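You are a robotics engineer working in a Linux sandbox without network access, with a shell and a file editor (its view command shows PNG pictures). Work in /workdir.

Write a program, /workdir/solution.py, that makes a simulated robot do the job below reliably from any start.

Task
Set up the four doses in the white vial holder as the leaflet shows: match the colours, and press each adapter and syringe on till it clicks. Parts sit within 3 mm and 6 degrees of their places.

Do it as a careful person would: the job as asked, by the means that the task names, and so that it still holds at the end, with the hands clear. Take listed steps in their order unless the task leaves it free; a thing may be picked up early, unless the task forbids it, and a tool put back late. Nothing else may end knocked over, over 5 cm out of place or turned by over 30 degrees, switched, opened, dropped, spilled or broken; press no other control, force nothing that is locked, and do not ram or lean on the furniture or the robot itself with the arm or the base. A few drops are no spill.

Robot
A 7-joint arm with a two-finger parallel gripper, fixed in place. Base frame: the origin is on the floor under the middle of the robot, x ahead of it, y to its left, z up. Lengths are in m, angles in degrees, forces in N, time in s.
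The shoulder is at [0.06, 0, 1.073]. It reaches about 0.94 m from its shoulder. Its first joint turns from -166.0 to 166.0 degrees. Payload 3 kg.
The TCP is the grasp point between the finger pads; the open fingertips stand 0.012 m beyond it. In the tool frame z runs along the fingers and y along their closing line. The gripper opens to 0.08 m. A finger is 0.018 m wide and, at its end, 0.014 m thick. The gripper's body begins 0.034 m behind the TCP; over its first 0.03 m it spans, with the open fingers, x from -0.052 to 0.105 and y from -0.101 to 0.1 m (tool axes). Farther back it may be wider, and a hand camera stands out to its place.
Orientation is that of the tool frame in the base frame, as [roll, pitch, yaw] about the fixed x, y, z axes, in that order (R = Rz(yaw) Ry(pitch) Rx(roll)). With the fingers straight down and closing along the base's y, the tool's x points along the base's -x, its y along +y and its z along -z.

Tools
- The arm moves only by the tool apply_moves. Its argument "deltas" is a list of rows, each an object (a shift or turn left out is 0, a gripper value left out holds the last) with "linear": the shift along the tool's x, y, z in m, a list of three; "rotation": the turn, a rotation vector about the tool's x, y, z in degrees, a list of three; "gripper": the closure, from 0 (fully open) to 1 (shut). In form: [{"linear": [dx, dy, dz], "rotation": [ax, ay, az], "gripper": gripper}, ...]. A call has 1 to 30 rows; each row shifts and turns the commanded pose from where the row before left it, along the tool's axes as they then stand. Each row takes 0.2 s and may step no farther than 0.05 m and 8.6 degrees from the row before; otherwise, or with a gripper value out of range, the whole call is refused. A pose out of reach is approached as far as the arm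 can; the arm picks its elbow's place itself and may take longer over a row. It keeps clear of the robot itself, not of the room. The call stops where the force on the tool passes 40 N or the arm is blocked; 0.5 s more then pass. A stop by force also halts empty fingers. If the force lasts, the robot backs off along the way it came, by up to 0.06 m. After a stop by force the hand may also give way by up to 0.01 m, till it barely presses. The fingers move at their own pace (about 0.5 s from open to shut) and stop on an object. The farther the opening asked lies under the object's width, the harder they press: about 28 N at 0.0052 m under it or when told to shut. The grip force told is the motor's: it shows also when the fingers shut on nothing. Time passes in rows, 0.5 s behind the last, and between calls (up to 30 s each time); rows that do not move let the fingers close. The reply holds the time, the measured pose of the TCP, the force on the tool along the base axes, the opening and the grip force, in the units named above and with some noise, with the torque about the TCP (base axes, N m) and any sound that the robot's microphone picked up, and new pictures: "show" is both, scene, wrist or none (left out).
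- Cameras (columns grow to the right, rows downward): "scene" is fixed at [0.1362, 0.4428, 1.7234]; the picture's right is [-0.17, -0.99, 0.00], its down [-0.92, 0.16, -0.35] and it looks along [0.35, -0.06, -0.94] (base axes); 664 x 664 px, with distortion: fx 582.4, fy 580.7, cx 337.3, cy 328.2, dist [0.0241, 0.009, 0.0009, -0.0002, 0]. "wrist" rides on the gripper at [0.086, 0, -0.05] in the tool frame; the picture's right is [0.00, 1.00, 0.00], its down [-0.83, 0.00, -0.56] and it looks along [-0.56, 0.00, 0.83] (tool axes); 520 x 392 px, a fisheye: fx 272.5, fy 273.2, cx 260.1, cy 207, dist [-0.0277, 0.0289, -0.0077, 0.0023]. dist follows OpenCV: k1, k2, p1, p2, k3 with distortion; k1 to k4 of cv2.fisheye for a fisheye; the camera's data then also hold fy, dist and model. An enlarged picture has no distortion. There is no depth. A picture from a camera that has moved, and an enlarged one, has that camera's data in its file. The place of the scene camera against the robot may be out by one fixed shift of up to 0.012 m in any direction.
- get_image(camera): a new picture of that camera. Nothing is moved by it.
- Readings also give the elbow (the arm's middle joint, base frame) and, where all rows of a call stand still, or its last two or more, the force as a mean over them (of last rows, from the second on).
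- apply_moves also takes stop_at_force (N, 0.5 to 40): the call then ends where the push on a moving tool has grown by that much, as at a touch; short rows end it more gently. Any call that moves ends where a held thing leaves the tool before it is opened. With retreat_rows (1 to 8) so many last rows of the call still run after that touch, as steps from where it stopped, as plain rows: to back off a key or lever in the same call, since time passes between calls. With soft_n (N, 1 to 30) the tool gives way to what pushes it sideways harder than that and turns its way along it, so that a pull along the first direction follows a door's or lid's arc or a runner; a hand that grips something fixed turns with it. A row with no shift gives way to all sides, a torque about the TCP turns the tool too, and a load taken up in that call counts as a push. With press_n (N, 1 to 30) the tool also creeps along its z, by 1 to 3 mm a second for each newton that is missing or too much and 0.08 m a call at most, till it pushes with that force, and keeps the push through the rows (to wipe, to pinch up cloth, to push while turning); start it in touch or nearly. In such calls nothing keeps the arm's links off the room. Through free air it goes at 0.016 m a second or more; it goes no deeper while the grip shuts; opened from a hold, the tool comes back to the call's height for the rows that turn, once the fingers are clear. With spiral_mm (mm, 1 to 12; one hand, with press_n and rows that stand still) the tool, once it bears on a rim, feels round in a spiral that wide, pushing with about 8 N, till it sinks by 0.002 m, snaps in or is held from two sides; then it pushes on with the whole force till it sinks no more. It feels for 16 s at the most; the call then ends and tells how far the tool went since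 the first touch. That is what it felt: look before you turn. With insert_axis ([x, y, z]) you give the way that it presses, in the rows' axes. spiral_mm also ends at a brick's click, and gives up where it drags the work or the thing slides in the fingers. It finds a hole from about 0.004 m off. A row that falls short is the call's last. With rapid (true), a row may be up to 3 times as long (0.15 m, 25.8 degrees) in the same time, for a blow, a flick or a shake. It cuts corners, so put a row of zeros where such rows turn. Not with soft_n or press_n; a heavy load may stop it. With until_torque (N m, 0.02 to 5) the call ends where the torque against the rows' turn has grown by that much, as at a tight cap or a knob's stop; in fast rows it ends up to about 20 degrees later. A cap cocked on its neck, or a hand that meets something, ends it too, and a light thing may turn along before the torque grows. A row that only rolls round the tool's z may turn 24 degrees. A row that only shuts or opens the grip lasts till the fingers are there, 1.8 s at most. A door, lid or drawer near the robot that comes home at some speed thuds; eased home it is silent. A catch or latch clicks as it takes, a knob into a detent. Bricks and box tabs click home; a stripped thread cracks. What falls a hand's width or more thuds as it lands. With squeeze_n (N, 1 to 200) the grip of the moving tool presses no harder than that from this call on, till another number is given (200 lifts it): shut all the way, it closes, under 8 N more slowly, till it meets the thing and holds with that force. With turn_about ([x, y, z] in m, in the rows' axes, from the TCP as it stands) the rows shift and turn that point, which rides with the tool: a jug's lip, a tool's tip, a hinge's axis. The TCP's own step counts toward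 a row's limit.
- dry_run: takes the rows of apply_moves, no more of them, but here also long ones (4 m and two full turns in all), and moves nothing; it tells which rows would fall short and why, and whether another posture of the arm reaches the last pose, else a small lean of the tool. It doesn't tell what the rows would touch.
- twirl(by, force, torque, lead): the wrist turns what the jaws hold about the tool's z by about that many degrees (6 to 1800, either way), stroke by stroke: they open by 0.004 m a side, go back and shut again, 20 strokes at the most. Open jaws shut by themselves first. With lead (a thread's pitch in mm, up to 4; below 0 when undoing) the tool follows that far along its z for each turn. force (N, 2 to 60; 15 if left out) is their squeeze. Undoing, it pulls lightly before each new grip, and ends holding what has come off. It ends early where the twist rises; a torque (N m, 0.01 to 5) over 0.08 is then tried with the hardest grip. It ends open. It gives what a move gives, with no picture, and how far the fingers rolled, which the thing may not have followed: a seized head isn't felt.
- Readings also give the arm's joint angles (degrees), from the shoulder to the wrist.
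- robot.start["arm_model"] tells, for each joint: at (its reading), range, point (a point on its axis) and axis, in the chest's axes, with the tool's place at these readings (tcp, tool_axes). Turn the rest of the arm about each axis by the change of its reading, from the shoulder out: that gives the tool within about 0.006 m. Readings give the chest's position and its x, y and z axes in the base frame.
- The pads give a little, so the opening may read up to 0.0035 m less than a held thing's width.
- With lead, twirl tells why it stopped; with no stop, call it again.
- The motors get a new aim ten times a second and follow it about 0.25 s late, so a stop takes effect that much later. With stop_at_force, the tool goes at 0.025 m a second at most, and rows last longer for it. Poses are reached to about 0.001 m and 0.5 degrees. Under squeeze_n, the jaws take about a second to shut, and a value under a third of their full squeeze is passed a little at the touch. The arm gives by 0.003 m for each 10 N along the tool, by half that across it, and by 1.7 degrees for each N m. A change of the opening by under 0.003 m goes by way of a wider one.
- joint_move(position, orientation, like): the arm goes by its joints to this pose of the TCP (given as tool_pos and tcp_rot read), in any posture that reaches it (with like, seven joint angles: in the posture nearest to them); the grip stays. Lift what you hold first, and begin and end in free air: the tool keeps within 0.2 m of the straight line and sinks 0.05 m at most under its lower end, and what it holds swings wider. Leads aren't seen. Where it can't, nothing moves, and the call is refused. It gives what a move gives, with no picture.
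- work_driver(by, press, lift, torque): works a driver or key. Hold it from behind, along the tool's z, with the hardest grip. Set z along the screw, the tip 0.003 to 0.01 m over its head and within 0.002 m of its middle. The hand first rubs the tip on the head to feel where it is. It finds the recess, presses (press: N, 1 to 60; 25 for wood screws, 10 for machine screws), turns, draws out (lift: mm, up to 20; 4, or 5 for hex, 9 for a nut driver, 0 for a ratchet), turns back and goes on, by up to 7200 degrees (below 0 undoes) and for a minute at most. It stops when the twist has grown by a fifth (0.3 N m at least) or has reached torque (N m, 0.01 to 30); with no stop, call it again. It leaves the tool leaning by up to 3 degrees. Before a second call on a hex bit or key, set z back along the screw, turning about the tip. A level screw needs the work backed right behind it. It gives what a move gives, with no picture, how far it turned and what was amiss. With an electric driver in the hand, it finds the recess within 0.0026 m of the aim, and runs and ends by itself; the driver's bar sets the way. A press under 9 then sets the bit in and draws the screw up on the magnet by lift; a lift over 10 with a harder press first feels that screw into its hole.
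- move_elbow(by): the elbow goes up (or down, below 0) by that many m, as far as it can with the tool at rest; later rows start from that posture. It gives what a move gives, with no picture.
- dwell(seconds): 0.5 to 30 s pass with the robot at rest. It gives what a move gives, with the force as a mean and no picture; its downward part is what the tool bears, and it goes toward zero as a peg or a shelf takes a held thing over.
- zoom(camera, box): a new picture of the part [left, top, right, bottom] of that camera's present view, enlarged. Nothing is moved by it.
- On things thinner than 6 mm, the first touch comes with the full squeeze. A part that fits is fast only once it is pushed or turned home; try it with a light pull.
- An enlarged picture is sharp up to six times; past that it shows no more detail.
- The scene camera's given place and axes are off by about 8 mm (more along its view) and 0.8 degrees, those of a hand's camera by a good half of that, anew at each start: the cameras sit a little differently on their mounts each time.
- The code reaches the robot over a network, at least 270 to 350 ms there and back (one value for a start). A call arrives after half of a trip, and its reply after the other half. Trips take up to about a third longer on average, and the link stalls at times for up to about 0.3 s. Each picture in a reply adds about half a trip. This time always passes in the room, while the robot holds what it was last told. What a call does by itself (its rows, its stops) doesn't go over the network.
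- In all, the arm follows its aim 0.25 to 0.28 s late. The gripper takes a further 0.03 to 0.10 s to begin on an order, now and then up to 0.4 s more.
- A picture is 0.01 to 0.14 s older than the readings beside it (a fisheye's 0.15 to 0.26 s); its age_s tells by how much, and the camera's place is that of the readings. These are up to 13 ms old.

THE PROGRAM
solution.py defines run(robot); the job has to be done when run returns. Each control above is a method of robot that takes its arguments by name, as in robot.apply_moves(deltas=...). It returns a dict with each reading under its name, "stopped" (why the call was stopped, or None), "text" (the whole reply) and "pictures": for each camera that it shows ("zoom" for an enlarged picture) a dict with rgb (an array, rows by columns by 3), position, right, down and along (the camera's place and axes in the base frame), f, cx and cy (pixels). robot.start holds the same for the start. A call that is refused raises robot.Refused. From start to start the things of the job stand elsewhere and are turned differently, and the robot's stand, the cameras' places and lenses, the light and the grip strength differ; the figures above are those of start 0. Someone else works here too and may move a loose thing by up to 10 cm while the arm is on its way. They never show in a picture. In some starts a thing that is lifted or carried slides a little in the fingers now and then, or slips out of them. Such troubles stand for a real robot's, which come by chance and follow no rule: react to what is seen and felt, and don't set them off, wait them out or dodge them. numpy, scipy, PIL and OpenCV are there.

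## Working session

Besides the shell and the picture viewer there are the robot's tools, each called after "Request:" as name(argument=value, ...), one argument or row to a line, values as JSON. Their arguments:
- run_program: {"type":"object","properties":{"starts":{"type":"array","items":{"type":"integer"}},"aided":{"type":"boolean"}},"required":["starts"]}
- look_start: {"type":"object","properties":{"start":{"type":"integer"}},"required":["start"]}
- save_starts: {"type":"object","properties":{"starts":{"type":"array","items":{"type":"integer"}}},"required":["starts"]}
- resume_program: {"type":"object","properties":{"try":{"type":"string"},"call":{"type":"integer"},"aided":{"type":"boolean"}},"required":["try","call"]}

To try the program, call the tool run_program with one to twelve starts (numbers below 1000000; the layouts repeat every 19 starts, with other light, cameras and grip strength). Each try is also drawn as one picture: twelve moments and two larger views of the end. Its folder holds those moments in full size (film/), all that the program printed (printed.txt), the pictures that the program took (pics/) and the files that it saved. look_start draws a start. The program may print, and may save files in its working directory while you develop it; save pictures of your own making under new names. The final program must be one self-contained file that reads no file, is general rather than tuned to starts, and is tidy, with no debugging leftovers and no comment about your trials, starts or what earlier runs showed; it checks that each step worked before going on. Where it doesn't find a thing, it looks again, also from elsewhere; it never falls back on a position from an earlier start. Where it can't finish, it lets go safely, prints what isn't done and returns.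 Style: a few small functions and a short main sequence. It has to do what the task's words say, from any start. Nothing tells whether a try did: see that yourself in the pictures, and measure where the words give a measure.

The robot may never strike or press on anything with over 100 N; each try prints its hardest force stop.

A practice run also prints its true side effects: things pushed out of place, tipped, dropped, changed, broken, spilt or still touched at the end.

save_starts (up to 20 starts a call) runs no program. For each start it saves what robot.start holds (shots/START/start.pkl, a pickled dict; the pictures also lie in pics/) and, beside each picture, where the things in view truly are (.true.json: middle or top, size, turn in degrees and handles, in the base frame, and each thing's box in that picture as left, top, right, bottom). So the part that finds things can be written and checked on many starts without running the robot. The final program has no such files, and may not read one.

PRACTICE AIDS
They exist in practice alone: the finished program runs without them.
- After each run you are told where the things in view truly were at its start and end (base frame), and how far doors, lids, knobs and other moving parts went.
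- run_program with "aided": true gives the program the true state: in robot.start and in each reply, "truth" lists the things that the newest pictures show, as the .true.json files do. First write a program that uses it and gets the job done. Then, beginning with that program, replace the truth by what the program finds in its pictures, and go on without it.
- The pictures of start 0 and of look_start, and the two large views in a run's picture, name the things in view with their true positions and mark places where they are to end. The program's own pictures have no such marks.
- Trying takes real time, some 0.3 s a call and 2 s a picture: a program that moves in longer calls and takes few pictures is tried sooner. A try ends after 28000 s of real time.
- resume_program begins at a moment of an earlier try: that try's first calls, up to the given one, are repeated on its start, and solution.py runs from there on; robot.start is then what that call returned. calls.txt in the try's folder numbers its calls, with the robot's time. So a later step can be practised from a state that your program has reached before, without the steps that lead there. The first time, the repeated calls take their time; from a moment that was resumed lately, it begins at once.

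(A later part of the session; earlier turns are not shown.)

```bash
cd /workdir; cat src/a_core.py src/b_sight.py
```

```text
"""Sets up the four doses: vials into their wells, neck plate, adapters, syringes.

Lengths are in m and angles in degrees unless a name says otherwise. A pose is a 4 x 4 matrix.
"""
from collections import namedtuple
from functools import cache, cached_property

import cv2
import numpy as np
from scipy.ndimage import gaussian_filter1d
from scipy.optimize import least_squares
from scipy.spatial.transform import Rotation

UP = np.array([0.0, 0.0, 1.0])
SHOULDER = np.array([0.06, 0.0, 1.073])
TABLE = 0.74
HOLDER_TOP = 0.022
WELLS = (np.arange(4) - 1.5) * 0.062
POSTS = (-0.131, 0.131)
LABEL = -0.0319
PLATE_TOP = 0.013
FLAT = [0.01, 0.01, 1e-9, 1e-9, 1e-9, 0.05]
STANDING = [0.005, 0.005, 0.0005, 0.015, 0.015, 1e-9]
IN_HAND = [0.002, 0.001, 0.003, 0.005, 0.05, 0.005]
TURNING_IN_HAND = IN_HAND[:5] + [0.1]
SEATED = [0.003, 0.003, 0.003, 0.03, 0.03, 1e-9]
ROOM = 0.003

# rests: heights over the table at which the part may stand, the usual one first; seat: its height in its place;
# depth: how far it goes in; grip: height of the TCP over its foot; opening, width: of the fingers round it and on it;
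# press: in N; turn: steps of yaw that leave it alike; clear: the share of its outline that shows in the fingers;
# profile: radii and the heights up to which they hold.
Kind = namedtuple("Kind", "rests seat depth grip opening width press turn clear profile")
KINDS = {
    "vial": Kind((0, 0.006, 0.022), 0.006, 0.016, 0.069, 0.036, 0.0195, 12, 10, 0.83, [(0.021, 0.053), (0.01, 0.069)]),
    "plate": Kind((0, 0.0525, 0.0645), 0.0525, 0.016, 0.0145, 0.066, 0.0507, 10, 180, 0.58, None),
    "adapter": Kind((0, 0.022, 0.0655, 0.074), 0.067, 0.008, 0.035, 0.03, 0.014, 24, 10, 0.72,
                    [(0.0145, 0.018), (0.0075, 0.034)]),
    "syringe": Kind((0.006, 0.097), 0.092, 0.009, 0.109, 0.028, 0.0102, 12, 180, 0.85, [(0.014, 0.092), (0.009, 0.13)]),
}
Part = namedtuple("Part", "kind colour")
PLATE = Part("plate", None)
PARTS = [Part(kind, colour) for kind in KINDS for colour in ([None] if kind == "plate" else range(4))]
CLICKING = ("adapter", "syringe")

# Places of the hand to look from, in the holder's frame: along it, behind it, height, yaw and lean.
OVERVIEW = [(0, -0.1, 0.3, -90, 15), (0.18, -0.1, 0.32, -90, 20), (0.2, 0.06, 0.32, -90, 20), (0.12, 0.05, 0.32, -30, 25),
            (0, 0.06, 0.32, -90, 0), (-0.18, 0.06, 0.3, -130, 15), (-0.16, -0.1, 0.3, -90, 20)]
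CLOSE_UPS = [(-0.03, 0, 0.17, -165, 0), (-0.04, -0.03, 0.17, -130, 20), (0, 0.03, 0.2, -90, -15),
             (0.02, -0.03, 0.17, -60, 20), (0.04, 0, 0.19, -10, 0)]
FRONT = [(-0.06, -0.1, 0.27, -115, -10), (0.06, -0.1, 0.27, -65, -10)]
WIDE, MIDDLE, NEAR = [110, 40, 410, 340], [110, 70, 410, 370], [145, 162, 375, 392]


class Trouble(Exception):
    """A step did not work."""


# ---------------------------------------------------------------- poses

def pose(xyz=(0, 0, 0), yaw=0.0, pitch=0.0, roll=0.0):
    T = np.eye(4)
    T[:3, :3] = Rotation.from_euler("xyz", [roll, pitch, yaw], degrees=True).as_matrix()
    T[:3, 3] = xyz
    return T


def nudge(step):
    """The pose for a shift and a rotation vector in radians."""
    T = pose(step[:3])
    T[:3, :3] = Rotation.from_rotvec(step[3:]).as_matrix()
    return T


def hand(xyz, yaw, lean=0.0):
    """Fingers down, the camera's side towards yaw; lean turns the fingers towards that side."""
    return pose(xyz, yaw, -lean, 180)


def put(T, points):
    return np.asarray(points, float) @ T[:3, :3].T + T[:3, 3]


def shifted(T, by):
    return pose(by) @ T


def yaw_of(T):
    return np.degrees(np.arctan2(T[1, 0], T[0, 0]))


def tilt_of(T):
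    """The angle between the pose's z and the vertical, up or down."""
    return np.degrees(np.arccos(min(abs(T[2, 2]), 1)))


def unit(v):
    return v / (np.linalg.norm(v, axis=-1, keepdims=True) + 1e-12)


inv = np.linalg.inv
WORK_AREA = pose((0.4, 0.3, TABLE)), 0.4
SLIDES = [pose((x, 0, z), pitch=tilt)
          for tilt in (0, -8, 8) for x in (0, -0.004, 0.004) for z in (0, 0.004, -0.003, 0.008, 0.013)]
MOUNT = pose((0.086, 0, -0.05), pitch=-34.08) @ pose(yaw=90)


# ---------------------------------------------------------------- pictures

class Lens:
    """What has been learnt about a camera: its mounting error and how it shows the colours."""

    def __init__(self):
        self.error, self.white, self.colours, self.table = np.zeros(6), None, None, None


class View:
    """A picture with its camera, and maps of what shows in it."""

    def __init__(self, picture, lens, opening=None):
        self.data, self.lens, self.opening = picture, lens, opening
        axes = np.array([picture["right"], picture["down"], picture["along"]]).T
        self.given = pose(picture["position"])
        self.given[:3, :3] = Rotation.from_matrix(axes).as_matrix()

    @property
    def camera(self):
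        return self.given @ nudge(self.lens.error)

    @property
    def tool(self):
        return self.given @ inv(MOUNT)

    @cached_property
    def rgb(self):
        rgb = self.data["rgb"].astype(np.float32)
        return rgb / (np.percentile(rgb.min(2), 97) if self.lens.white is None else self.lens.white)

    @cached_property
    def pale(self):
        return np.minimum(self.rgb.min(2), 1.1)

    @cached_property
    def vivid(self):
        return np.ptp(self.rgb, axis=2) / (self.rgb.max(2) + 0.05)

    @cached_property
    def hue(self):
        return chroma(cv2.GaussianBlur(self.rgb, (0, 0), 0.7))

    @cached_property
    def covered(self):
        """How much each pixel differs from the bare table (0 to 1)."""
        return np.minimum(np.linalg.norm(self.hue - self.lens.table, axis=2) / np.linalg.norm(self.lens.table), 1)

    @cached_property
    def sharp(self):
        """How much each pixel lies on an edge (0 to 1)."""
        smooth = cv2.GaussianBlur(self.rgb, (0, 0), 0.8)
        slope = np.linalg.norm(np.hypot(cv2.Sobel(smooth, -1, 1, 0), cv2.Sobel(smooth, -1, 0, 1)), axis=2)
        return slope / (slope + 0.25)

    @cached_property
    def tints(self):
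        """For each of the four colours, how much each pixel is like it (0 to 1)."""
        hue, colours = self.hue, self.lens.colours
        strength, match = hue @ colours.T / (colours ** 2).sum(1), unit(hue) @ unit(colours).T
        return np.clip(strength / 0.3 - 1.1, 0, 1) * np.clip((match - 0.88) / 0.07, 0, 1)

    def project(self, points):
        d = self.data
        x, y, z = np.moveaxis(put(inv(self.camera), points), -1, 0)
        centre = np.array([d["cx"], d["cy"]])
        if d.get("model") == "fisheye":
            r = np.hypot(x, y) + 1e-12
            angle = np.minimum(np.arctan2(r, z), 1.5)
            gain, centre = angle * np.polyval([*d["dist"][::-1], 1], angle ** 2) / r, centre - 0.5
        else:
            gain = 1 / np.maximum(z, 1e-3)
            if "dist" in d:
                gain = gain * np.polyval([d["dist"][1], d["dist"][0], 1], (x * x + y * y) * gain ** 2)
        return np.stack([x * gain * d["f"], y * gain * d.get("fy", d["f"])], -1) + centre

    def sample(self, image, points):
        """The image's values where these points show; NaN outside the picture."""
        return pixels(image, self.project(points))

    def hidden(self, points):
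        """Which points lie behind the fingers."""
        if self.opening is None:
            return np.zeros(points.shape[:-1], bool)
        x, y, z = np.moveaxis(put(inv(self.tool), points) - MOUNT[:3, 3], -1, 0)
        part = -0.077 / np.minimum(x, -1e-6)
        return (part < 1) & (part * z < 0.064) & (part * np.abs(y) > 0.38 * self.opening)


def pixels(image, at):
    """The image's values at these places; NaN outside it."""
    values = cv2.remap(image, at.reshape(-1, *at.shape[-2:]).astype(np.float32), None, cv2.INTER_LINEAR,
                       borderValue=[np.nan] * 4)
    return values.reshape(at.shape[:-1] + image.shape[2:])


def chroma(rgb):
    level = np.log(rgb + 0.04)
    return level - level.mean(-1, keepdims=True)


# ---------------------------------------------------------------- the arm

class Arm:
    """Keeps track of the commanded pose, the newest readings and what was heard."""

    def __init__(self, robot):
        self.robot, self.lens = robot, Lens()
        self.state, self.sounds = robot.start, []
        self.aim = self.pose

    @property
    def pose(self):
        roll, pitch, yaw = self.state["tcp_rot"]
        return pose(self.state["tool_pos"], yaw, pitch, roll)

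    @property
    def width(self):
        return self.state["grip_width"]

    def call(self, control, **arguments):
        try:
            reply = getattr(self.robot, control)(**arguments)
        except self.robot.Refused as refusal:
            raise Trouble(f"the robot refused: {refusal}")
        if "tool_pos" in reply:
            self.state = reply
        if "heard" in reply:
            self.sounds.append(str(reply["heard"]))
        return reply

    def move(self, *goals, step=0.04, width=None, rest=1, **options):
        """Goes through the poses; returns True if it got there without a stop."""
        path = [self.aim] + [T for a, b in zip((self.aim,) + goals, goals) for T in line(a, b, step)]
        rows = [{"linear": row[:3, 3].tolist(),
                 "rotation": Rotation.from_matrix(row[:3, :3]).as_rotvec(degrees=True).tolist()}
                for row in (inv(a) @ b for a, b in zip(path, path[1:]))] + [{} for _ in range(rest)]
        if width is not None:
            rows[0]["gripper"] = 1 - width / 0.08
        for first in range(0, len(rows), 30):
            reply = self.call("apply_moves", deltas=rows[first:first + 30], **options)
            if reply["stopped"] or "out of reach" in reply["text"]:
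                self.aim = self.pose
                return False
        self.aim = path[-1]
        return True

    def ease(self, goal, stages=3):
        """Comes to the goal in stages, each from the measured pose, to make up for friction; False at a touch."""
        for left in range(stages, 0, -1):
            self.aim = self.pose
            stage = shifted(goal, (self.aim - goal)[2, 3] * (1 - 1 / left) * UP)
            if not self.move(stage, step=0.004, rest=0, stop_at_force=5):
                return False
        self.aim = self.pose
        return True

    def feel(self, goal, force, step=0.003):
        """Goes down to the goal, or till the push has grown by force; returns True if it met something."""
        met = not self.move(goal, step=step, stop_at_force=force)
        if met:
            self.aim = shifted(goal, (self.pose - goal)[2, 3] * UP)
        return met

    def rise(self, height, step=0.02, rest=0):
        return self.move(shifted(self.aim, height * UP), step=step, rest=rest)

    def look(self, box=None):
        if box is None:
            return View(self.call("get_image", camera="wrist")["pictures"]["wrist"], self.lens, self.width)
        return View(self.call("zoom", camera="wrist", box=box)["pictures"]["zoom"], self.lens, self.width)


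def easiest_yaw(T):
    """The yaw at which the last joint is in the middle of its range, for a tool at this place."""
    x, y, _ = T[:3, 3] - SHOULDER
    return np.degrees(np.arctan2(y, x)) + 225


def wrist_yaw(T):
    """The tool's yaw, counted so that it runs without a jump over the last joint's range."""
    middle = easiest_yaw(T)
    return (yaw_of(T) - middle + 180) % 360 - 180 + middle


def line(start, goal, step):
    """Poses along a straight line up to the goal, turning the way round that the last joint allows."""
    turn = wrist_yaw(goal) - wrist_yaw(start)
    rest = Rotation.from_matrix((inv(pose(yaw=turn) @ start) @ goal)[:3, :3]).as_rotvec()
    shift = goal[:3, 3] - start[:3, 3]
    count = int(max(1, np.ceil(np.linalg.norm(shift) / step),
                    np.ceil((abs(turn) + np.degrees(np.linalg.norm(rest))) / 8.4)))
    poses = []
    for part in np.arange(1, count + 1) / count:
        poses.append(pose(yaw=turn * part) @ start @ nudge([0, 0, 0, *rest * part]))
        poses[-1][:3, 3] = start[:3, 3] + shift * part
    return poses


# ---------------------------------------------------------------- matching shapes

def grid(frame, half, pitch):
    """A square of points in the frame's x-y plane."""
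    line = np.arange(-round(half / pitch), round(half / pitch) + 1) * pitch
    x, y = np.meshgrid(line, line)
    return put(frame, np.stack([x, y, 0 * x], -1))


def mean_over(image, mask):
    return cv2.filter2D(image.astype(np.float32), -1, (mask / mask.sum()).astype(np.float32))


def best_pose(layers, frame, reach, pitch, yaws, size=0.17):
    """Slides and turns a flat shape round the frame; returns the best score and its pose.

    Each layer is a function that gives a map's values at points and one that gives the shape's weights.
    """
    points = grid(frame, reach + size, pitch)
    near = np.abs(put(inv(frame), points)).max(-1) <= reach
    images = [values(points).astype(np.float32) for values, _ in layers]
    best = (-np.inf, frame)
    for yaw in yaws:
        u, v, _ = np.moveaxis(grid(pose(yaw=-yaw), size, pitch), -1, 0)
        score = sum(cv2.filter2D(np.nan_to_num(image), -1, weights(u, v).astype(np.float32))
                    for image, (_, weights) in zip(images, layers))
        at = np.unravel_index(np.where(near, score, -np.inf).argmax(), score.shape)
        if score[at] > best[0]:
            best = (score[at], pose(points[at], yaw_of(frame) + yaw))
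    return best


def contrast(plus, *minus):
    return plus / plus.sum() - sum(mask / mask.sum() for mask in minus) / len(minus)


def circle(centre, radius, count=32):
    """Points and directions of an outline; the brighter side lies outside, or inside if radius < 0."""
    angle = np.arange(count) * 2 * np.pi / count
    out = np.stack([np.cos(angle), np.sin(angle), 0 * angle], 1)
    return np.hstack([centre + radius * out, np.cross(out, UP)])


def rectangle(centre, length, breadth, counts=(8, 3)):
    sides = []
    for out in np.array([[0, 1, 0], [0, -1, 0], [1, 0, 0], [-1, 0, 0]]):
        along = np.cross(out, UP)
        for part in np.linspace(-0.8, 0.8, counts[abs(out[0])]):
            sides.append([*(centre + (out + part * along) * [length / 2, breadth / 2, 0]), *along])
    return np.array(sides)


def edges(view, image, T, outline, reach):
    """Seeks the outline, set at pose T, up to reach to either side; returns a measure of misfit.

    The measure takes a new pose and gives each edge point's distance from it, in m at the thing.
    """
    points = put(T, outline[:, :3])
    at = view.project(points)
    along = unit(view.project(put(T, outline[:, :3] + 1e-4 * outline[:, 3:])) - at)
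    across = np.stack([along[:, 1], -along[:, 0]], 1)
    scale = view.data["f"] / np.linalg.norm(points - view.camera[:3, 3], axis=1).mean()
    steps = np.arange(-round(2 * reach * scale) - 5, round(2 * reach * scale) + 6) / 2
    line = at[:, None] + steps[:, None] * across[:, None]
    profile = np.mean([pixels(image, line + side * along[:, None]) for side in (-1, 0, 1)], 0)
    slope = gaussian_filter1d(profile, 1.6, axis=1, order=1, mode="nearest")
    if image.ndim == 3:
        slope = np.linalg.norm(slope, axis=2)
    peak = np.nan_to_num(slope)[:, 4:-4].argmax(1) + 4
    a, b, c = (slope[np.arange(len(peak)), peak + k] for k in (-1, 0, 1))
    seen = (b > 0.008) & (b >= a) & (b >= c)
    offset = steps[peak] + 0.25 * (a - c) / np.minimum(a - 2 * b + c, -1e-9)
    found = at + offset[:, None] * across
    return lambda T: ((view.project(put(T, outline[:, :3])) - found) * across).sum(1)[seen] / scale


def solve(misfit, spread, start=0.0):
    """The best step, each of whose values is expected to lie within its spread; stray edges count for little."""
    def costs(x):
        error = misfit(x * spread) / 2e-4
        return np.append(np.sign(error) * np.sqrt(0.5 * np.log1p(error ** 2)), x)
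    return least_squares(costs, start / np.array(spread), method="lm").x * spread


# ---------------------------------------------------------------- the holder

def holder_shape(u, v):
    """Masks of the holder's coloured parts, of its white top and of the table round it."""
    du = np.where(np.abs(u) < 0.124, np.abs(u % 0.062 - 0.031), 1)
    marks = [(np.hypot(du, v) < 0.015 + m) | ((du < 0.02 + m / 2) & (np.abs(v - LABEL) < 0.005 + m / 2))
             for m in (0, 0.008)]
    within = [(np.abs(u) < 0.145 + m) & (np.abs(v) < 0.042 + m) for m in (-0.002, 0.006, 0.018)]
    return marks[0], within[0] & ~marks[1], within[2] & ~within[1]


def spot_holder(view, frame, reach, pitch, yaws):
    def weights(order):
        return lambda u, v: contrast(*(holder_shape(u, v)[k] for k in order))
    layers = [(lambda points: view.sample(view.pale, points + HOLDER_TOP * UP), weights((1, 0, 2))),
              (lambda points: view.sample(view.vivid, points + HOLDER_TOP * UP), weights((0, 1, 2)))]
    return best_pose(layers, frame, reach, pitch, yaws)


HOLDER_OUTLINE = np.vstack([circle([u, 0, HOLDER_TOP], 0.0215) for u in WELLS]
                           + [rectangle([u, LABEL, HOLDER_TOP], 0.0437, 0.0127) for u in WELLS])


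def calibrate(views, holder):
    """Fits the hand camera's mounting error to the pictures; returns the holder's exact pose and the misfit left."""
    lens = views[0].lens
    starts = [spot_holder(view, holder, 0.03, 0.002, range(-4, 5)) for view in views]
    pairs = [(view, T) for view, (score, T) in zip(views, starts) if score > 0.5]
    if len(pairs) < 4:
        return holder, np.inf
    for reach in (0.003, 0.0015, 0.001):
        misfits = [edges(view, view.pale, T, HOLDER_OUTLINE, reach) for view, T in pairs]

        def misfit(x):
            lens.error = x[6:]
            return np.concatenate([measure(holder @ nudge(x[:6])) for measure in misfits])
        step = solve(misfit, FLAT + [0.004] * 3 + [0.007] * 3)
        rest = np.median(np.abs(misfit(step)))
        holder = holder @ nudge(step[:6])
        pairs = [(view, holder) for view, _ in pairs]
    return holder, rest


def learn_colours(views, holder):
    """Takes white from the holder's top, the four colours from its labels and the table's from beside it."""
    def colour(spots):
        points = put(holder, [(u, v, HOLDER_TOP) for u, v in spots])
        return np.nanmedian([view.sample(np.float32(view.data["rgb"]), points) for view in views], (0, 1))
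    lens = views[0].lens
    lens.white = colour([(u, v) for u in (-0.062, 0, 0.062) for v in (-0.015, 0, 0.015, 0.03)])
    lens.colours = chroma(np.array([colour([(u + du, LABEL) for du in (-0.012, 0, 0.012)]) for u in WELLS])
                          / lens.white)
    around = [(u, v) for u in np.arange(-0.2, 0.15, 0.01) for v in np.arange(-0.2, -0.05, 0.01)]
    lens.table = chroma(colour(around) / lens.white)
```

```bash
cd /workdir; cat src/c_parts.py src/d_room.py
```

```text
# ---------------------------------------------------------------- the loose parts

def evidence(view, kind, points, pitch):
    """How much the picture looks as if a part stood at each point: by its top, and by each colour."""
    @cache
    def shows(height, out=0.0, angle=0):
        side = put(pose(yaw=angle), unit((view.camera[:3, 3] - points) * [1, 1, 0]))
        spots = points + height * UP + out * side
        return np.where(view.hidden(spots)[..., None], -9, view.project(spots))

    def ring(image, height, inner, outer):
        radius = np.linalg.norm(grid(pose(), outer + pitch, pitch), axis=-1)
        mask = np.clip(np.minimum(outer - radius, radius - (inner or -1)) / pitch + 0.5, 0, 1)
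        values = pixels(image, shows(height))
        return mean_over(np.nan_to_num(values), mask) + 0 * values

    def front(image, height, out):
        return np.mean([pixels(image, shows(height, out, angle)) for angle in (-45, 0, 45)], 0)

    pale, tints = view.pale, view.tints
    if kind == "vial":
        top = np.minimum((ring(pale, 0.0685, 0.0055, 0.009) - ring(pale, 0.0685, 0, 0.003)) / 0.12,
                         (0.25 - ring(view.vivid, 0.0685, 0, 0.009)) / 0.1)
        hues = (front(tints, 0.0375, 0.021) - np.maximum(front(tints, 0.015, 0.021), front(tints, 0.0685, 0.006))) / 0.5
    elif kind == "adapter":
        dark = np.maximum(ring(pale, 0.034, 0, 0.003), ring(pale, 0.034, 0.009, 0.012))
        top = (ring(pale, 0.034, 0.0048, 0.007) - dark) / 0.15
        hues = (front(tints, 0.018, 0.012) - ring(tints, 0.018, 0.02, 0.024)) / 0.6
    else:
        top = (ring(pale, 0.0915, 0.007, 0.011) - ring(pale, 0.0915, 0.017, 0.021)) / 0.12
        hues = (ring(tints, 0.13, 0, 0.008) - ring(tints, 0.13, 0.011, 0.015)) / 0.7
    return np.clip([top, *np.moveaxis(hues, -1, 0)], -0.3, 1)


def spot_parts(views, kind, frame, reach, pitch=0.002):
    """For each colour, the best score and pose of a part that stands on the frame's plane."""
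    if kind == "plate":
        score, plate = spot_plate(views, frame, reach, pitch, range(-90, 90, 2))
        return {None: (score / 0.55, plate)}
    points = grid(frame, reach + 0.03, pitch)
    signs = np.array([evidence(view, kind, points, pitch) for view in views])
    signs = np.maximum(np.nansum(signs, 0), 0) / (np.isfinite(signs).sum(0) + 0.7)
    near = np.abs(put(inv(frame), points)).max(-1) <= reach
    scores = np.sqrt(signs[0] * signs[1:]) * near
    return [(score.max(), pose(points[np.unravel_index(score.argmax(), score.shape)], yaw_of(frame))) for score in scores]


def merged(views, image_of, height):
    """A function that gives the mean, over the pictures, of a map at points raised by height."""
    def values(points):
        points = points + height * UP
        seen = np.array([np.where(view.hidden(points), np.nan, view.sample(image_of(view), points)) for view in views])
        return np.nansum(seen, 0) / np.maximum(np.isfinite(seen).sum(0), 1)
    return values


def spot_plate(views, frame, reach, pitch, yaws):
    def weights(u, v):
        hole = np.min([np.hypot(u - well, v) for well in WELLS], 0) - 0.0125
        rim = np.maximum(np.abs(u) - 0.141, np.abs(v) - 0.0255)
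        plain = (hole > 0.004) & (rim < -0.004)
        return (contrast(np.abs(hole) < 0.8 * pitch, plain) + contrast(np.abs(rim) < 0.8 * pitch, plain)) / 2
    return best_pose([(merged(views, lambda view: view.sharp, PLATE_TOP), weights)], frame, reach, pitch, yaws)


def spot_fallen(views, colour, holder):
    """The best score and pose of a vial that lies on the table, found by its band and the white label under it."""
    def strip(u, v, low, high):
        return (u > low) & (u < high) & (np.abs(v) < 0.016)

    def band(u, v):
        return contrast(strip(u, v, -0.008, 0.008), strip(u, v, -0.03, -0.013), strip(u, v, 0.013, 0.024))

    def label(u, v):
        return 0.3 * contrast(strip(u, v, -0.028, -0.013), strip(u, v, -0.008, 0.02))

    def beside_holder(image_of):
        values = merged(views, image_of, 0.033)
        return lambda points: values(points) * (np.abs(put(inv(holder), points))[..., :2] > (0.15, 0.047)).any(-1)
    layers = [(beside_holder(lambda view: view.tints[..., colour]), band),
              (beside_holder(lambda view: view.pale * view.covered), label)]
    score, middle = best_pose(layers, holder, 0.34, 0.002, range(0, 360, 10), 0.036)
    return score, middle @ pose((-0.037, 0, 0.021), pitch=90)


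def spot_leaflet(views, holder):
    """The middle of the leaflet's foot, with y pointing the way that it leans."""
    def weights(u, v):
        board = (np.abs(u) < 0.21) & (v > 0) & (v < 0.02)
        return contrast(board, (np.abs(u) < 0.225) & (np.abs(v) < 0.02) & ~board)
    layers = [(merged(views, lambda view: view.covered * view.pale, 0), weights)]
    return best_pose(layers, holder @ pose((0, 0.25, 0)), 0.15, 0.003, range(-30, 31), 0.23)


def arc(eye, radius, height, angles):
    """Points of a rim, their angles counted from the eye's side; brighter within and above if radius > 0."""
    out = np.array([put(pose(yaw=angle), unit(eye * [1, 1, 0])) for angle in angles])
    return np.hstack([abs(radius) * out + height * UP, np.sign(radius) * np.cross(UP, out)])


def sides(eye, radius, low, high):
    """The two edges of a cylinder as the eye sees them; brighter within."""
    limit = np.degrees(np.arccos(min(radius / np.hypot(*eye[:2]), 0.9)))
    points = np.vstack([arc(eye, radius, height, (-limit, limit))[:, :3] for height in np.linspace(low, high, 8)])
    return np.hstack([points, np.sign(np.cross(eye, points) * UP)])


def outlines(view, part, T):
    """Pairs of a map and an outline by which the part can be measured."""
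    if part == PLATE:
        rims = [circle([u, 0, PLATE_TOP], 0.0125) for u in WELLS]
        return [(view.rgb, np.vstack(rims + [rectangle([0, 0, PLATE_TOP], 0.282, 0.051, (24, 4))]))]
    colour, eye = view.lens.colours[part.colour], put(inv(T), view.camera[:3, 3])
    strength, front = view.hue @ colour / (colour @ colour), np.linspace(-60, 60, 21)
    if part.kind == "vial":
        band = [arc(eye, 0.0211, 0.0275, front), arc(eye, -0.0211, 0.04675, 0.75 * front), sides(eye, 0.0212, 0.03, 0.045)]
        return [(strength, np.vstack(band)), (view.pale, circle([0, 0, 0.0691], 0.00435))]
    if part.kind == "adapter":
        skirt = [arc(eye, 0.0143, 0.0002, front), sides(eye, 0.01435, 0.001, 0.007), arc(eye, -0.0075, 0.021, front)]
        tops = [arc(eye, 0.0143, 0.0178, front[::2]), arc(eye, 0.0073, 0.0339, np.append(front[::2], 180 + front[::2]))]
        return [(np.minimum(strength, 0.75), np.vstack(skirt)), (view.rgb, np.vstack(tops))]
    band = [arc(eye, 0.0079, 0.0511, front), sides(eye, 0.008, 0.054, 0.072), arc(eye, -0.014, 0.0868, front[::2] / 5)]
    cap = [arc(eye, 0.009, 0.1297, np.append(front, 180 + 1.4 * front)), arc(eye, 0.009, 0.1273, (-80, -70, -60, 60, 70, 80))]
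    flange = [(np.sign(eye[0]) * x, y, 0.0895, 1, 0, 0) for x in np.linspace(-0.002, 0.008, 8) for y in (-0.0084, 0.0084)]
    return [(strength, np.vstack(band)), (view.rgb, np.vstack(cap + flange))]


def fit_part(views, part, T, spread, about=None, reaches=(0.004, 0.002, 0.001)):
    """Sets the part's pose by its outline; returns the share of the outline in view that fits, and the pose.

    The spread tells how far it may be shifted and turned in the frame about, which is its own if none is given.
    """
    about, step = T if about is None else about, np.zeros(6)

    def moved(x):
        return about @ nudge(x) @ inv(about) @ T

    def misfit(x):
        return np.concatenate([measure(moved(x)) for measure in misfits])
    for reach in reaches:
        shapes = [(view, *pair) for view in views for pair in outlines(view, part, moved(step))]
        misfits = [edges(view, image, moved(step), outline, reach) for view, image, outline in shapes]
        step = solve(misfit, spread, step)
    in_view = sum(np.isfinite(view.sample(view.pale, put(moved(step), outline[:, :3]))).sum() for view, _, outline in shapes)
    return (np.abs(misfit(step)) < 0.0005).sum() / max(in_view, 40), moved(step)


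# ---------------------------------------------------------------- room for the hand

def column(radius, top):
    """Points on an upright cylinder that stands at the origin."""
    rim = np.vstack([circle(np.zeros(3), radius, 12)[:, :3], np.zeros(3)])
    return np.vstack([rim + rise * UP for rise in np.linspace(0, top, int(top / 0.008) + 2)])


def slab(length, breadth, top):
    """Points on the top of a box that stands at the origin."""
    u, v = np.meshgrid(*(np.linspace(-size / 2, size / 2, int(size / 0.008) + 2) for size in (length, breadth)))
    return np.stack([u.ravel(), v.ravel(), top + 0 * u.ravel()], 1)


@cache
def shape(kind):
    """Points on a part, in its own frame."""
    if kind == "plate":
        return np.vstack([slab(0.282, 0.051, top) for top in (0, PLATE_TOP)])
    return np.vstack([column(radius, top) for radius, top in KINDS[kind].profile])


def bounds(points):
    """The box round the points, by its middle and half size."""
    low, high = points.min(0, keepdims=True), points.max(0, keepdims=True)
    return (low + high) / 2, (high - low) / 2


def hand_boxes(opening):
    """The hand in the tool frame: fingers, body, camera and wrist, each box by its middle and half size."""
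    finger = np.array([[(-0.010, 0, -0.006), (0.010, 0.015, 0.012)],
                       [(-0.011, 0, -0.016), (0.011, 0.022, -0.006)],
                       [(-0.011, 0, -0.036), (0.011, 0.027, -0.016)]]) + (0, opening / 2, 0)
    body = np.array([[(-0.024, -0.103, -0.05), (0.024, 0.103, -0.034)],
                     [(-0.033, -0.103, -0.11), (0.033, 0.103, -0.048)],
                     [(0.0, -0.025, -0.11), (0.106, 0.025, -0.05)],
                     [(-0.055, -0.06, -0.3), (0.11, 0.06, -0.06)]])
    corners = np.vstack([finger, finger * (1, -1, 1), body])
    return corners.mean(1), np.ptp(corners, axis=1) / 2


def gap(T, boxes, points):
    """The least distance from the boxes, set at pose T, to the points; below 0 where they overlap."""
    out = np.abs(put(inv(T), points)[:, None] - boxes[0]) - boxes[1]
    return (np.linalg.norm(np.maximum(out, 0), axis=2) + np.minimum(out.max(2), 0)).min()


def stretch(T):
    """By how much the pose is too far from the shoulder (above 0) or too near it (below 0)."""
    flange = put(T, (0, 0, -0.21)) - SHOULDER
    x, y, z = flange @ T[:3, :3]
    return max(np.hypot(np.hypot(x, y) - 0.088, z) - 0.708, 0) + min(np.hypot(*flange[:2]) - 0.315, 0)


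def in_reach(T):
    """Whether the arm gets to this pose, and a little above it, with its last joint well within its range."""
    return abs(wrist_yaw(T) - easiest_yaw(T)) < 145 and not stretch(T) and not stretch(shifted(T, 0.07 * UP))


def reachable(T):
    """The pose, drawn in or pushed out as far as the arm needs."""
    for _ in range(4):
        T = shifted(T, -stretch(T) * unit((T[:3, 3] - SHOULDER) * [1, 1, 0]))
    return T
```

```bash
cd /workdir; cat src/e_bench.py src/f_work.py
```

```text
# ---------------------------------------------------------------- the bench

class Bench:
    """What is known of the things on the table, and the looks that tell it."""

    def __init__(self, arm):
        self.arm = arm
        self.holder = self.leaflet = self.stand_yaw = None
        self.places, self.done = {}, set()
        self.load = self.held = self.opening = None

    @property
    def holding(self):
        return self.load is not None and self.arm.width > KINDS[self.load.kind].width / 2

    def seat(self, part):
        return self.holder @ pose((0 if part == PLATE else WELLS[part.colour], 0, KINDS[part.kind].seat))

    def in_stand(self):
        return [part for part, T in self.places.items() if part.kind == "syringe" and T[2, 3] < TABLE + 0.05]

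    def obstacles(self, without=None):
        """Points on all that the hand has to keep clear of."""
        post = np.vstack([column(0.0065, 0.063), column(0.004, 0.077)])
        points = [put(self.holder, np.vstack([slab(0.29, 0.084, HOLDER_TOP)] + [post + (u, 0, 0) for u in POSTS]))]
        points += [put(T, shape(part.kind)) for part, T in self.places.items() if part != without]
        points += [put(self.places[part], slab(0.06, 0.056, 0.034)) for part in self.in_stand()]
        if self.leaflet is not None:
            points.append(put(self.leaflet @ pose((0, -0.005, 0), roll=70), slab(0.42, 0.28, 0) + (0, 0.14, 0)))
        return np.vstack(points)

    def travel(self, goal, width=None):
        """Rises, crosses no higher than is needed to clear all things, and comes down to the goal."""
        arm, points = self.arm, self.obstacles(self.load)
        bodies = [(np.eye(4), hand_boxes(max(arm.width, width or 0)))]
        if self.load:
            bodies.append((self.held, bounds(shape(self.load.kind))))
        for height in np.arange(max(arm.aim[2, 3], goal[2, 3]), TABLE + 0.4, 0.01):
            ends = [reachable(shifted(T, (height - T[2, 3]) * UP)) for T in (arm.aim, goal)]
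            near = points[points[:, 2] > height - 0.16]
            if not len(near) or all(gap(T @ at, boxes, near) > 0.012 for T in line(*ends, 0.02) for at, boxes in bodies):
                break
        arrived = arm.move(*ends, goal, step=0.02 if self.load else 0.04, width=width, rest=2)
        if self.load and not self.holding:
            raise Trouble("it slipped out")
        if not arrived:
            raise Trouble("the arm was stopped on its way")

    def look_from(self, spots, box=None, aside=(0, 0)):
        views = []
        for u, v, height, yaw, lean in spots:
            self.travel(reachable(self.holder @ hand((u + aside[0], v + aside[1], height), yaw, lean)), width=0.08)
            views.append(self.arm.look(box))
        return views

    def find_holder(self):
        """Finds the holder roughly from afar, then exactly with the hand's camera; swings the arm to look again."""
        arm, home = self.arm, self.arm.aim
        for swing in (-30, 20, -60, 0):
            score, self.holder = max((spot_holder(View(picture, Lens()), *WORK_AREA, 0.005, range(0, 360, 3))
                                      for picture in arm.state["pictures"].values()), key=lambda best: best[0])
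            if score > 0.7:
                views = self.look_from(OVERVIEW + CLOSE_UPS)
                self.holder, misfit = calibrate(views[len(OVERVIEW):], self.holder)
                debug("holder", self.holder[:3, 3], yaw_of(self.holder), misfit, self.arm.lens.error, score)
                if misfit < 0.0004:
                    learn_colours(views[len(OVERVIEW):], self.holder)
                    return self.take_stock([View(view.data, view.lens, view.opening) for view in views])
            arm.rise(home[2, 3] - arm.aim[2, 3])
            arm.move(pose(SHOULDER, swing) @ shifted(home, -SHOULDER), rest=2, show="both")
        raise Trouble("the holder was not found")

    def take_stock(self, views):
        """Notes where the leaflet is, and all parts that are not yet in their places."""
        score, leaflet = spot_leaflet(views, self.holder)
        if score > 0.35:
            self.leaflet = leaflet
        self.places = {part: self.places[part] for part in self.done}
        for kind in KINDS:
            wanted = [part for part in PARTS if part.kind == kind and part not in self.done]
            found = [spot_parts(views, kind, shifted(self.holder, rest * UP), 0.16 if k else 0.34)
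                     for k, rest in enumerate(KINDS[kind].rests) if wanted]
            for part in wanted:
                score, place = max((finds[part.colour] for finds in found), key=lambda find: find[0])
                debug("  stock", *part, [round(float(finds[part.colour][0]), 2) for finds in found])
                if score > 0.5:
                    self.places[part] = place
        row = [self.places[part][:3, 3] for part in self.in_stand()]
        if len(row) > (1 if self.stand_yaw is None else 2):
            along = np.linalg.svd(row - np.mean(row, 0))[2][0]
            self.stand_yaw = np.degrees(np.arctan2(along[0], -along[1]))
        if self.stand_yaw is not None:
            self.places.update({part: pose(self.places[part][:3, 3], self.stand_yaw) for part in self.in_stand()})

    def amiss(self, parts):
        """Looks at the holder from its front; returns those of the parts that do not show in their seats."""
        views = self.look_from(FRONT, MIDDLE)

        def seated(part):
            share, seen = fit_part(views, part, self.seat(part), SEATED)
            off = np.linalg.norm(put(seen, shape(part.kind)) - put(self.seat(part), shape(part.kind)), axis=1).max()
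            debug("  seated", *part, round(share, 2), off)
            return share > 0.3 and off < 0.006
        return [part for part in parts if not seated(part)]


# ---------------------------------------------------------------- taking and setting parts

def best_hand(bench, part, opening, *choices):
    """The roomiest hand pose in reach and its room, from the first list of choices that gives room enough.

    Where several have room, it is one that needs little leaning and turning.
    """
    boxes, points, easy = hand_boxes(opening), bench.obstacles(part), wrist_yaw(bench.arm.aim)
    points = points[np.linalg.norm((points - choices[0][0][:3, 3])[:, :2], axis=1) < 0.3]

    def merit(T):
        room = gap(T, boxes, points)
        return 5 * min(room, 0.005) + 0.2 * min(room, 0.02) - 4e-4 * tilt_of(T) - 2.5e-5 * abs(wrist_yaw(T) - easy)
    best, most = None, -np.inf
    for poses in choices:
        T = max(filter(in_reach, poses), key=merit, default=None)
        if T is not None and gap(T, boxes, points) > most:
            best, most = T, gap(T, boxes, points)
        if most > ROOM:
            break
    return best, most


def take(bench, part, grip, opening):
    """Comes down to the grip, shuts the fingers and checks what they hold."""
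    arm = bench.arm
    arm.move(shifted(grip, 0.035 * UP), width=opening, rest=2)
    if not arm.ease(shifted(grip, 0.011 * UP)) or arm.feel(grip, 4):
        raise Trouble("the hand met something on its way down")
    arm.move(width=0)
    held = inv(arm.pose) @ bench.places[part]
    squared_by_pads = nudge([0, 0, 0, *np.cross(held[:3, 2], held[:3, 2] * [1, 0, 1])])
    bench.load, bench.held, bench.opening = part, squared_by_pads @ held, opening
    if measure(bench, [np.eye(4)]) < 0.45 or abs((bench.held @ inv(held))[0, 3]) > 0.003:
        let_go(bench)
        raise Trouble("it does not sit right in the fingers")


def lift(bench):
    """Lifts the part clear and checks that it, and nothing more, came up."""
    arm, height = bench.arm, 0.05 if bench.load.kind == "syringe" else 0.01
    arm.rise(height, 0.01, rest=3)
    debug("  weight", arm.state["mean force"])
    if arm.state["grasp_force"] < 5 or not bench.holding:
        let_go(bench)
        raise Trouble("it slipped out")
    if arm.state["mean force"][2] < -4:
        arm.feel(shifted(arm.aim, -height * UP), 8)
        let_go(bench)
        raise Trouble("something came up with it")
    measure(bench)


def pick(bench, part):
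    """Grips a round part that stands upright."""
    arm, spec, place = bench.arm, KINDS[part.kind], bench.places[part]
    grips = [place @ hand((spec.grip + abs(lean) * 7e-5) * UP, yaw, lean)
             for yaw in range(0, 360, spec.turn) for lean in (0, -10, 10, 20, 30, 40)]
    rolled = [grip @ pose(roll=roll) for grip in grips for roll in (-8, 8) if part.kind == "adapter"]
    grip, room = best_hand(bench, part, spec.opening, grips, rolled)
    if grip is None:
        raise Trouble("it is out of reach")
    debug("pick", *part, round(yaw_of(inv(bench.holder) @ grip)), round(np.degrees(np.arcsin(grip[2, 0]))), round(np.degrees(np.arcsin(grip[2, 1]))), room)
    bench.travel(shifted(grip, 0.05 * UP), width=0.06)
    share, stands = fit_part([arm.look(WIDE)], part, pose(place[:3, 3], yaw_of(grip)), STANDING)
    debug("  hover", share, (stands - place)[:3, 3], round(tilt_of(stands), 1))
    if share < 0.5:
        raise Trouble("it is no longer where it was seen")
    bench.places[part] = stands
    take(bench, part, shifted(grip, put(stands, spec.grip * UP) - put(place, spec.grip * UP)), spec.opening)


def measure(bench, slides=SLIDES):
    """Notes where the part now sits in the fingers; returns how well its outline fits there."""
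    part, view = bench.load, bench.arm.look(WIDE if bench.load == PLATE else NEAR)
    if not bench.holding:
        raise Trouble("it is not in the fingers")
    best, held, spread = -np.inf, bench.held, TURNING_IN_HAND if part.kind == "syringe" else IN_HAND
    for slide in slides:
        share, seen = fit_part([view], part, view.tool @ slide @ bench.held, spread, view.tool)
        slid = inv(view.tool) @ seen @ inv(bench.held)
        score = share - 0.008 * tilt_of(slid) - 4 * np.linalg.norm(slid[:3, 3])
        if score > best:
            best, held = score, slid @ bench.held
        if best > KINDS[part.kind].clear:
            break
    change = inv(bench.held) @ held
    debug("  held", bench.arm.width, round(best, 2), change[:3, 3], "tilt %.1f" % np.degrees(change[0, 2]), "yaw %.1f" % yaw_of(change), slide[:3, 3])
    if best > 0.4:
        bench.held = held
    return best


def carry(bench, target, depth):
    """Brings the part over the target, turned as suits the hand; returns the target so turned."""
    goals = [target @ pose(yaw=yaw) @ inv(bench.held) for yaw in range(0, 360, KINDS[bench.load.kind].turn)]
    goal, room = best_hand(bench, bench.load, bench.opening, goals)
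    if goal is None:
        raise Trouble("its place is out of reach")
    debug("  carry", round(yaw_of(inv(bench.holder) @ goal)), room)
    bench.travel(shifted(goal, (depth + 0.018) * UP))
    return goal @ bench.held


def lower(bench, target, depth, force, aside=0.0):
    """Lines the part up over the target and presses it down; returns how far from the target it ended."""
    arm = bench.arm
    measure(bench)
    goal = target @ inv(bench.held) @ pose((aside, 0, 0))
    arm.sounds.clear()
    if arm.ease(shifted(goal, min(depth + 0.003, (arm.pose - goal)[2, 3]) * UP)):
        debug("  over", (arm.pose - goal)[:2, 3])
        arm.feel(shifted(goal, -0.016 * UP), force)
    measure(bench)
    left = inv(target) @ arm.pose @ bench.held
    debug("  pressed", left[:3, 3], round(tilt_of(left), 1), arm.sounds)
    return left[:3, 3]


def let_go(bench):
    bench.load = None
    bench.arm.move(width=bench.opening)
    bench.arm.rise(0.04)


def set_down(bench, spot):
    """Stands the part gently on the spot."""
    depth = 0.036 if bench.load.kind == "syringe" else 0
    bench.places[bench.load] = spot = carry(bench, spot, depth)
    lower(bench, spot, depth, 4)
    let_go(bench)


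def put_in(bench):
    """Presses the gripped part into its seat, feeling to either side if it does not go in."""
    arm, part, spec = bench.arm, bench.load, KINDS[bench.load.kind]
    seat, place = bench.seat(part), bench.places[part]
    if part.kind in CLICKING and np.linalg.norm((place - seat)[:2, 3]) < 0.004:
        seat = pose(seat[:3, 3], yaw_of(place))
    else:
        lift(bench)
        seat = carry(bench, seat, spec.depth)
    for aside in (0, 0, 0.0015, -0.0015, 0.003, -0.003):
        *across, height = lower(bench, seat, spec.depth, spec.press, aside)
        home = np.hypot(*across) < 0.004 and -0.003 < height < (0.001 if part.kind in CLICKING else 0.002)
        if home or any("snap" in sound for sound in arm.sounds):
            bench.places[part] = seat
            bench.done.add(part)
            return let_go(bench)
        arm.rise(spec.depth + 0.018 - height, 0.005)
    raise Trouble("it would not go in")


# ---------------------------------------------------------------- the neck plate

def view_plate(bench):
    """Looks at the plate from close by and returns its exact pose."""
    plate = bench.places[PLATE]
    side = -90 if abs(yaw_of(inv(bench.holder) @ plate)) < 90 else 90
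    bench.travel(reachable(plate @ pose(yaw=side) @ hand((0.015, 0, 0.2), 0)), width=0.08)
    view = bench.arm.look(WIDE)
    _, plate = spot_plate([view], plate, 0.015, 0.001, range(-4, 5))
    share, plate = fit_part([view], PLATE, plate, FLAT)
    debug("plate", share, plate[:3, 3], yaw_of(plate), (plate - bench.places[PLATE])[:3, 3])
    if share < 0.5:
        raise Trouble("it is no longer where it was seen")
    bench.places[PLATE] = plate
    return plate


def grip_across(bench, plate):
    """The best grip across the middle of a plate at this pose, and its room."""
    spec = KINDS["plate"]
    height = spec.grip if plate[2, 3] < TABLE + 0.05 else 0.011
    grips = [plate @ hand((u, 0, height), yaw) for yaw in (0, 180) for u in (0, -0.008, 0.008)]
    return best_hand(bench, PLATE, spec.opening, grips)


def parking(bench, plate):
    """A free spot near by at which the plate can be taken across its middle; failing that, on top of the vials."""
    points, box = bench.obstacles(PLATE), bounds(shape("plate"))
    now = put(inv(bench.holder), plate[:3, 3])[1]
    spots = [bench.holder @ pose((u, now + v, 0)) for u in (-0.062, 0, 0.062) for v in np.arange(-0.05, 0.051, 0.005)]
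    rooms = np.array([min(gap(spot, box, points), grip_across(bench, spot)[1], 0.012) for spot in spots])
    best = np.argmax(rooms - 0.03 * np.linalg.norm(np.array(spots)[:, :3, 3] - plate[:3, 3], axis=1))
    debug("  parking", put(inv(bench.holder), spots[best][:3, 3]), rooms[best])
    return spots[best] if rooms[best] > ROOM + 0.0015 else bench.holder @ pose((WELLS[1], 0, KINDS["plate"].rests[2]))


def park_plate(bench, plate):
    """Lifts the plate by two of its holes and lays it where its sides are free."""
    def by_holes(*middles):
        return [plate @ hand((u, 0, 0.0055), yaw, lean) @ pose((0, 0, -0.012))
                for u in middles for yaw in (90, 270) for lean in (0, 5, 10, -5, -10)]
    grip, room = best_hand(bench, PLATE, 0.048, by_holes(0), by_holes(-0.062, 0.062))
    if room < 0:
        raise Trouble("there is no room to take it")
    debug("  along", room, round(yaw_of(inv(bench.holder) @ grip)), round(tilt_of(grip)), put(inv(plate), grip[:3, 3]))
    bench.travel(shifted(grip, 0.035 * UP), width=0.048)
    take(bench, PLATE, grip, 0.048)
    lift(bench)
    set_down(bench, parking(bench, plate))


def pick_plate(bench):
    """Grips the plate across its middle, after moving it if the hand has no room for that."""
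    for _ in range(3):
        plate = view_plate(bench)
        grip, room = grip_across(bench, plate)
        debug("  across", room)
        if room > ROOM:
            bench.travel(shifted(grip, 0.035 * UP), width=KINDS["plate"].opening)
            return take(bench, PLATE, grip, KINDS["plate"].opening)
        park_plate(bench, plate)
    raise Trouble("there is no room to take it")


# ---------------------------------------------------------------- the job

def name(part):
    return "the neck plate" if part == PLATE else f"the {part.kind} of dose {part.colour + 1}"


def free_hand(bench):
    """Stands what the hand holds back where it came from, or else right where it is, and lifts the hand."""
    arm = bench.arm
    try:
        if bench.holding:
            set_down(bench, bench.places[bench.load])
    except Trouble:
        if bench.holding:
            arm.feel(shifted(arm.aim, (TABLE - arm.aim[2, 3]) * UP), 4, 0.005)
            let_go(bench)
    bench.load = None
    arm.rise(0.04)


def set_part(bench, part):
    """Puts one part into its seat; after any trouble it looks the table over, each time from elsewhere."""
    for aside in (None, (0, 0), (0.04, -0.03), (-0.04, -0.04), (0, -0.07), (0.02, 0)):
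        try:
            if aside:
                bench.take_stock(bench.look_from(OVERVIEW, aside=aside))
            if part not in bench.places:
                raise Trouble("it was not found")
            pick_plate(bench) if part == PLATE else pick(bench, part)
            return put_in(bench)
        except Trouble as trouble:
            print(f"Trouble with {name(part)}: {trouble}.")
            debug("TROUBLE", *part, trouble)
            free_hand(bench)
    raise Trouble(f"{name(part)} could not be set")


def set_all(bench, kind):
    """Sets the parts of one kind, looks them over, and finds and sets again any that do not show in their seats."""
    parts = [part for part in PARTS if part.kind == kind]
    for part in parts:
        set_part(bench, part)
    again = bench.amiss(parts)
    if again:
        print("Setting again:", ", ".join(map(name, again)))
        debug("NOTE amiss", again)
        bench.done.difference_update(again)
        bench.take_stock(bench.look_from(OVERVIEW))
    for part in again:
        set_part(bench, part)


def run(robot):
    bench = Bench(Arm(robot))
    try:
        bench.find_holder()
        for kind in KINDS:
            set_all(bench, kind)
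        print("All four doses are set up.")
    except Trouble as trouble:
        print(f"Stopped: {trouble}. Not done:", ", ".join(name(part) for part in PARTS if part not in bench.done))
    bench.arm.rise(max(TABLE + 0.27 - bench.arm.aim[2, 3], 0))
```

```bash
cd /workdir; cat src/y_tip.py src/y_piv.py src/z_dev.py; cat rep.py; cat sub.py; cat t45.py; cat runs/026_start1/printed.txt | tail -30; ls runs/026_start1 runs/026_start1/pics | head -50
```

```text
def tip_over(bench, part, yaw, spot=None):
    arm = bench.arm
    pick(bench, part)
    lift(bench)
    spot = bench.places[part] if spot is None else bench.holder @ pose(spot)
    target = pose(spot[:3, 3] + 0.018 * UP, yaw_of(bench.holder) + yaw, pitch=45)
    goals = [target @ pose(yaw=a) @ inv(bench.held) for a in range(0, 360, 30)]
    goal = max(filter(in_reach, goals), key=lambda T: T[2, 0])
    bench.travel(goal)
    bench.opening = 0.06
    let_go(bench)
    del bench.places[part]


def run(robot):
    bench = Bench(Arm(robot))
    bench.find_holder()
    part = PARTS[1]
    tip_over(bench, part, 180)
    views = bench.look_from(OVERVIEW)
    score, T = spot_fallen(views, part.colour, bench.holder)
    print(score, T.round(4).tolist(), len(LOG))
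    print([t for t in bench.arm.call("get_image", camera="scene")["truth"] if t["name"] == "red band vial"])


def run(robot):
    arm = Arm(robot)

    def tell(tag):
        reply = arm.call("get_image", camera="wrist")
        t = [t for t in reply["truth"] if t["name"] == "red band vial"]
        print(tag, arm.state["grip_width"], arm.state["grasp_force"], arm.state["force"], t and (t[0]["centre"], t[0]["tilt"]))
        return t[0]
    lying = pose((*tell("start")["centre"][:2], TABLE), 135)
    grip = lying @ hand((0.033, 0, 0.026), 180)
    arm.move(shifted(grip, 0.15 * UP), shifted(grip, 0.04 * UP), width=0.03, rest=2)
    arm.look(WIDE)
    arm.ease(shifted(grip, 0.011 * UP))
    print(arm.feel(grip, 4))
    arm.look(WIDE)
    arm.move(width=0, squeeze_n=3, rest=8)
    tell("shut")
    arm.move(shifted(grip, 0.05 * UP), step=0.004, rest=3)
    tell("lifted 3")
    for force in (2, 1.5, 1):
        arm.move(width=0, squeeze_n=force, rest=6)
        tell(force)
    arm.look(WIDE)


import pickle, time
np.set_printoptions(suppress=True, precision=1, linewidth=200)
LOG = []
NOTES = open("notes.txt", "w")


def debug(*things):
    def show(t):
        if isinstance(t, np.ndarray):
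            return str((t * 1000).round(1))
        return "%.4f" % t if isinstance(t, (float, np.floating)) else str(t)
    print("[%d]" % len(LOG), *map(show, things), file=NOTES, flush=True)


plain_call, plain_move, plain_run = Arm.call, Arm.move, run


def logged_call(self, control, **arguments):
    reply = plain_call(self, control, **arguments)
    LOG.append(dict(control=control, arguments=arguments, aim=self.aim, reply=dict(reply)))
    if reply.get("stopped") and ("stop_at_force" not in arguments or "leaves" in str(reply["stopped"])):
        debug("STOP", reply["stopped"])
    if "heard" in reply and reply["heard"] != "snap":
        debug("HEARD", reply["heard"])
    return reply


def logged_move(self, *goals, **options):
    done = plain_move(self, *goals, **options)
    LOG[-1]["after"] = self.aim
    return done


def run(robot):
    Arm.call, Arm.move = logged_call, logged_move
    try:
        plain_run(robot)
    finally:
        pickle.dump(LOG, open("log.pkl", "wb"))
"""report on runs: final truth against seats, disturbances, notable notes"""
from dev import *
import re,os
COL=['blue','red','green','yellow']
def name(p): return 'neck plate' if p==PLATE else {'vial':'%s band vial','adapter':'%s vial adapter','syringe':'%s band syringe'}[p.kind]%COL[p.colour]
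Z={'vial':0.781,'plate':0.799,'adapter':0.824,'syringe':0.897}
for run in sys.argv[1:]:
    L=pickle.load(open(run+'/log.pkl','rb'));notes=open(run+'/notes.txt').read()
    m=re.search(r'holder \[(.*?)\] (\S+)',notes)
    H=pose(np.array(m[1].split(),float)/1000,float(m[2])) if m else np.eye(4)
    last={};ev=[]
    for i,l in enumerate(L,1):
        r=l['reply']
        if 'tool_pos' in r: tcp=np.array(r['tool_pos']);w=r['grip_width']
        for t in r.get('truth',[]):
            n=t['name'];c=np.array(t['centre'])
            if n in last and np.linalg.norm(c-last[n][0])>0.004:
                far=np.linalg.norm(c[:2]-tcp[:2])>0.04
                if far: ev.append('   [%d] %s moved %s tilt %s (last seen %d)'%(i,n,((c-last[n][0])*1000).round(),t.get('tilt'),last[n][2]))
            last[n]=(c,t,i)
    bad=[];worst=[0,0]
    if last:
      for p in PARTS:
        c,t,_=last.get(name(p),(np.zeros(3),{},0))
        s=put(H,(0 if p==PLATE else WELLS[p.colour],0,0));s[2]=Z[p.kind]
        e=np.linalg.norm(c-s)*1000;worst=[max(worst[0],round(e,1)),max(worst[1],t.get('tilt',0))]
        if e>2.5 or t.get('tilt',0)>4: bad.append('%s %.0fmm %sdeg'%(name(p),e,t.get('tilt')))
    tm=[l['reply']['time'] for l in L if 'time' in l['reply']][-1]
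    print(os.path.basename(run),'OK' if last and not bad else 'unaided' if not last else 'BAD %s'%bad[:3],'worst',worst,'calls',len(L),'t',tm)
    for e in ev[:6]: print(e)
    shown=0
    for ln in notes.splitlines():
        k=re.search(r'held (\S+) (\S+) \[(.*?)\] tilt (\S+)',ln)
        big=k and (abs(np.array(k[3].split(),float)).max()>3.5 or abs(float(k[4]))>5.5 or float(k[2])<0.55)
        if re.search('TROUBLE|STOP|HEARD|NOTE',ln) or big:
            shown+=1
            if shown<=14: print('  ',ln[:170])
    extra=notes.count('pressed')-13
    if extra>0: print('   extra presses',extra)
def sub(fn,a,b):
    s=open(fn).read(); assert a in s,(fn,a); open(fn,'w').write(s.replace(a,b,1))
def cut(fn,a,b,new):
    s=open(fn).read(); i=s.index(a); j=s.index(b,i) if b else len(s); open(fn,'w').write(s[:i]+new+s[j:])
A,B,C,D,E,F=['src/%s.py'%n for n in ('a_core','b_sight','c_parts','d_room','e_bench','f_work')]
from t22 import *
run=sys.argv[1];kind=sys.argv[2];c=int(sys.argv[3]);L=pickle.load(open(run+'/log.pkl','rb'))
ims=[]
for i in map(int,sys.argv[4:]):
    print(i,truth(L,i,kind,c));P=L[i-1]['reply'].get('pictures')
    if P: ims.append(list(P.values())[0]['rgb'][...,::-1])
mont(ims,'tmp/m.png',3,1)
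start 0.0801 0.2 [0.6, 0.5, 0.0] ([0.299, 0.508, 0.761], 90)
False
shut 0.0201 2.4 [0.0, 0.0, 0.0] ([0.298, 0.507, 0.76], 90)
lifted 3 0.02 1.9 [0.7, -0.1, -0.5] ([0.285, 0.52, 0.779], 22)
2 0.02 1.7 [-0.6, -0.4, -0.2] ([0.285, 0.52, 0.779], 22)
1.5 0.02 1.6 [-0.2, -0.5, -0.7] ([0.285, 0.52, 0.779], 22)
1 0.02 1.8 [0.0, -0.4, -0.8] ([0.285, 0.52, 0.779], 22)
runs/026_start1:
calls.txt
film
film.png
pics
printed.txt
solution.py

runs/026_start1/pics:
069_scene.json
069_scene.png
070_wrist.json
070_wrist.png
072_zoom.json
072_zoom.png
078_zoom.json
078_zoom.png
081_wrist.json
081_wrist.png
083_wrist.json
083_wrist.png
085_wrist.json
085_wrist.png
088_wrist.json
088_wrist.png
090_wrist.json
090_wrist.png
091_zoom.json
091_zoom.png
```

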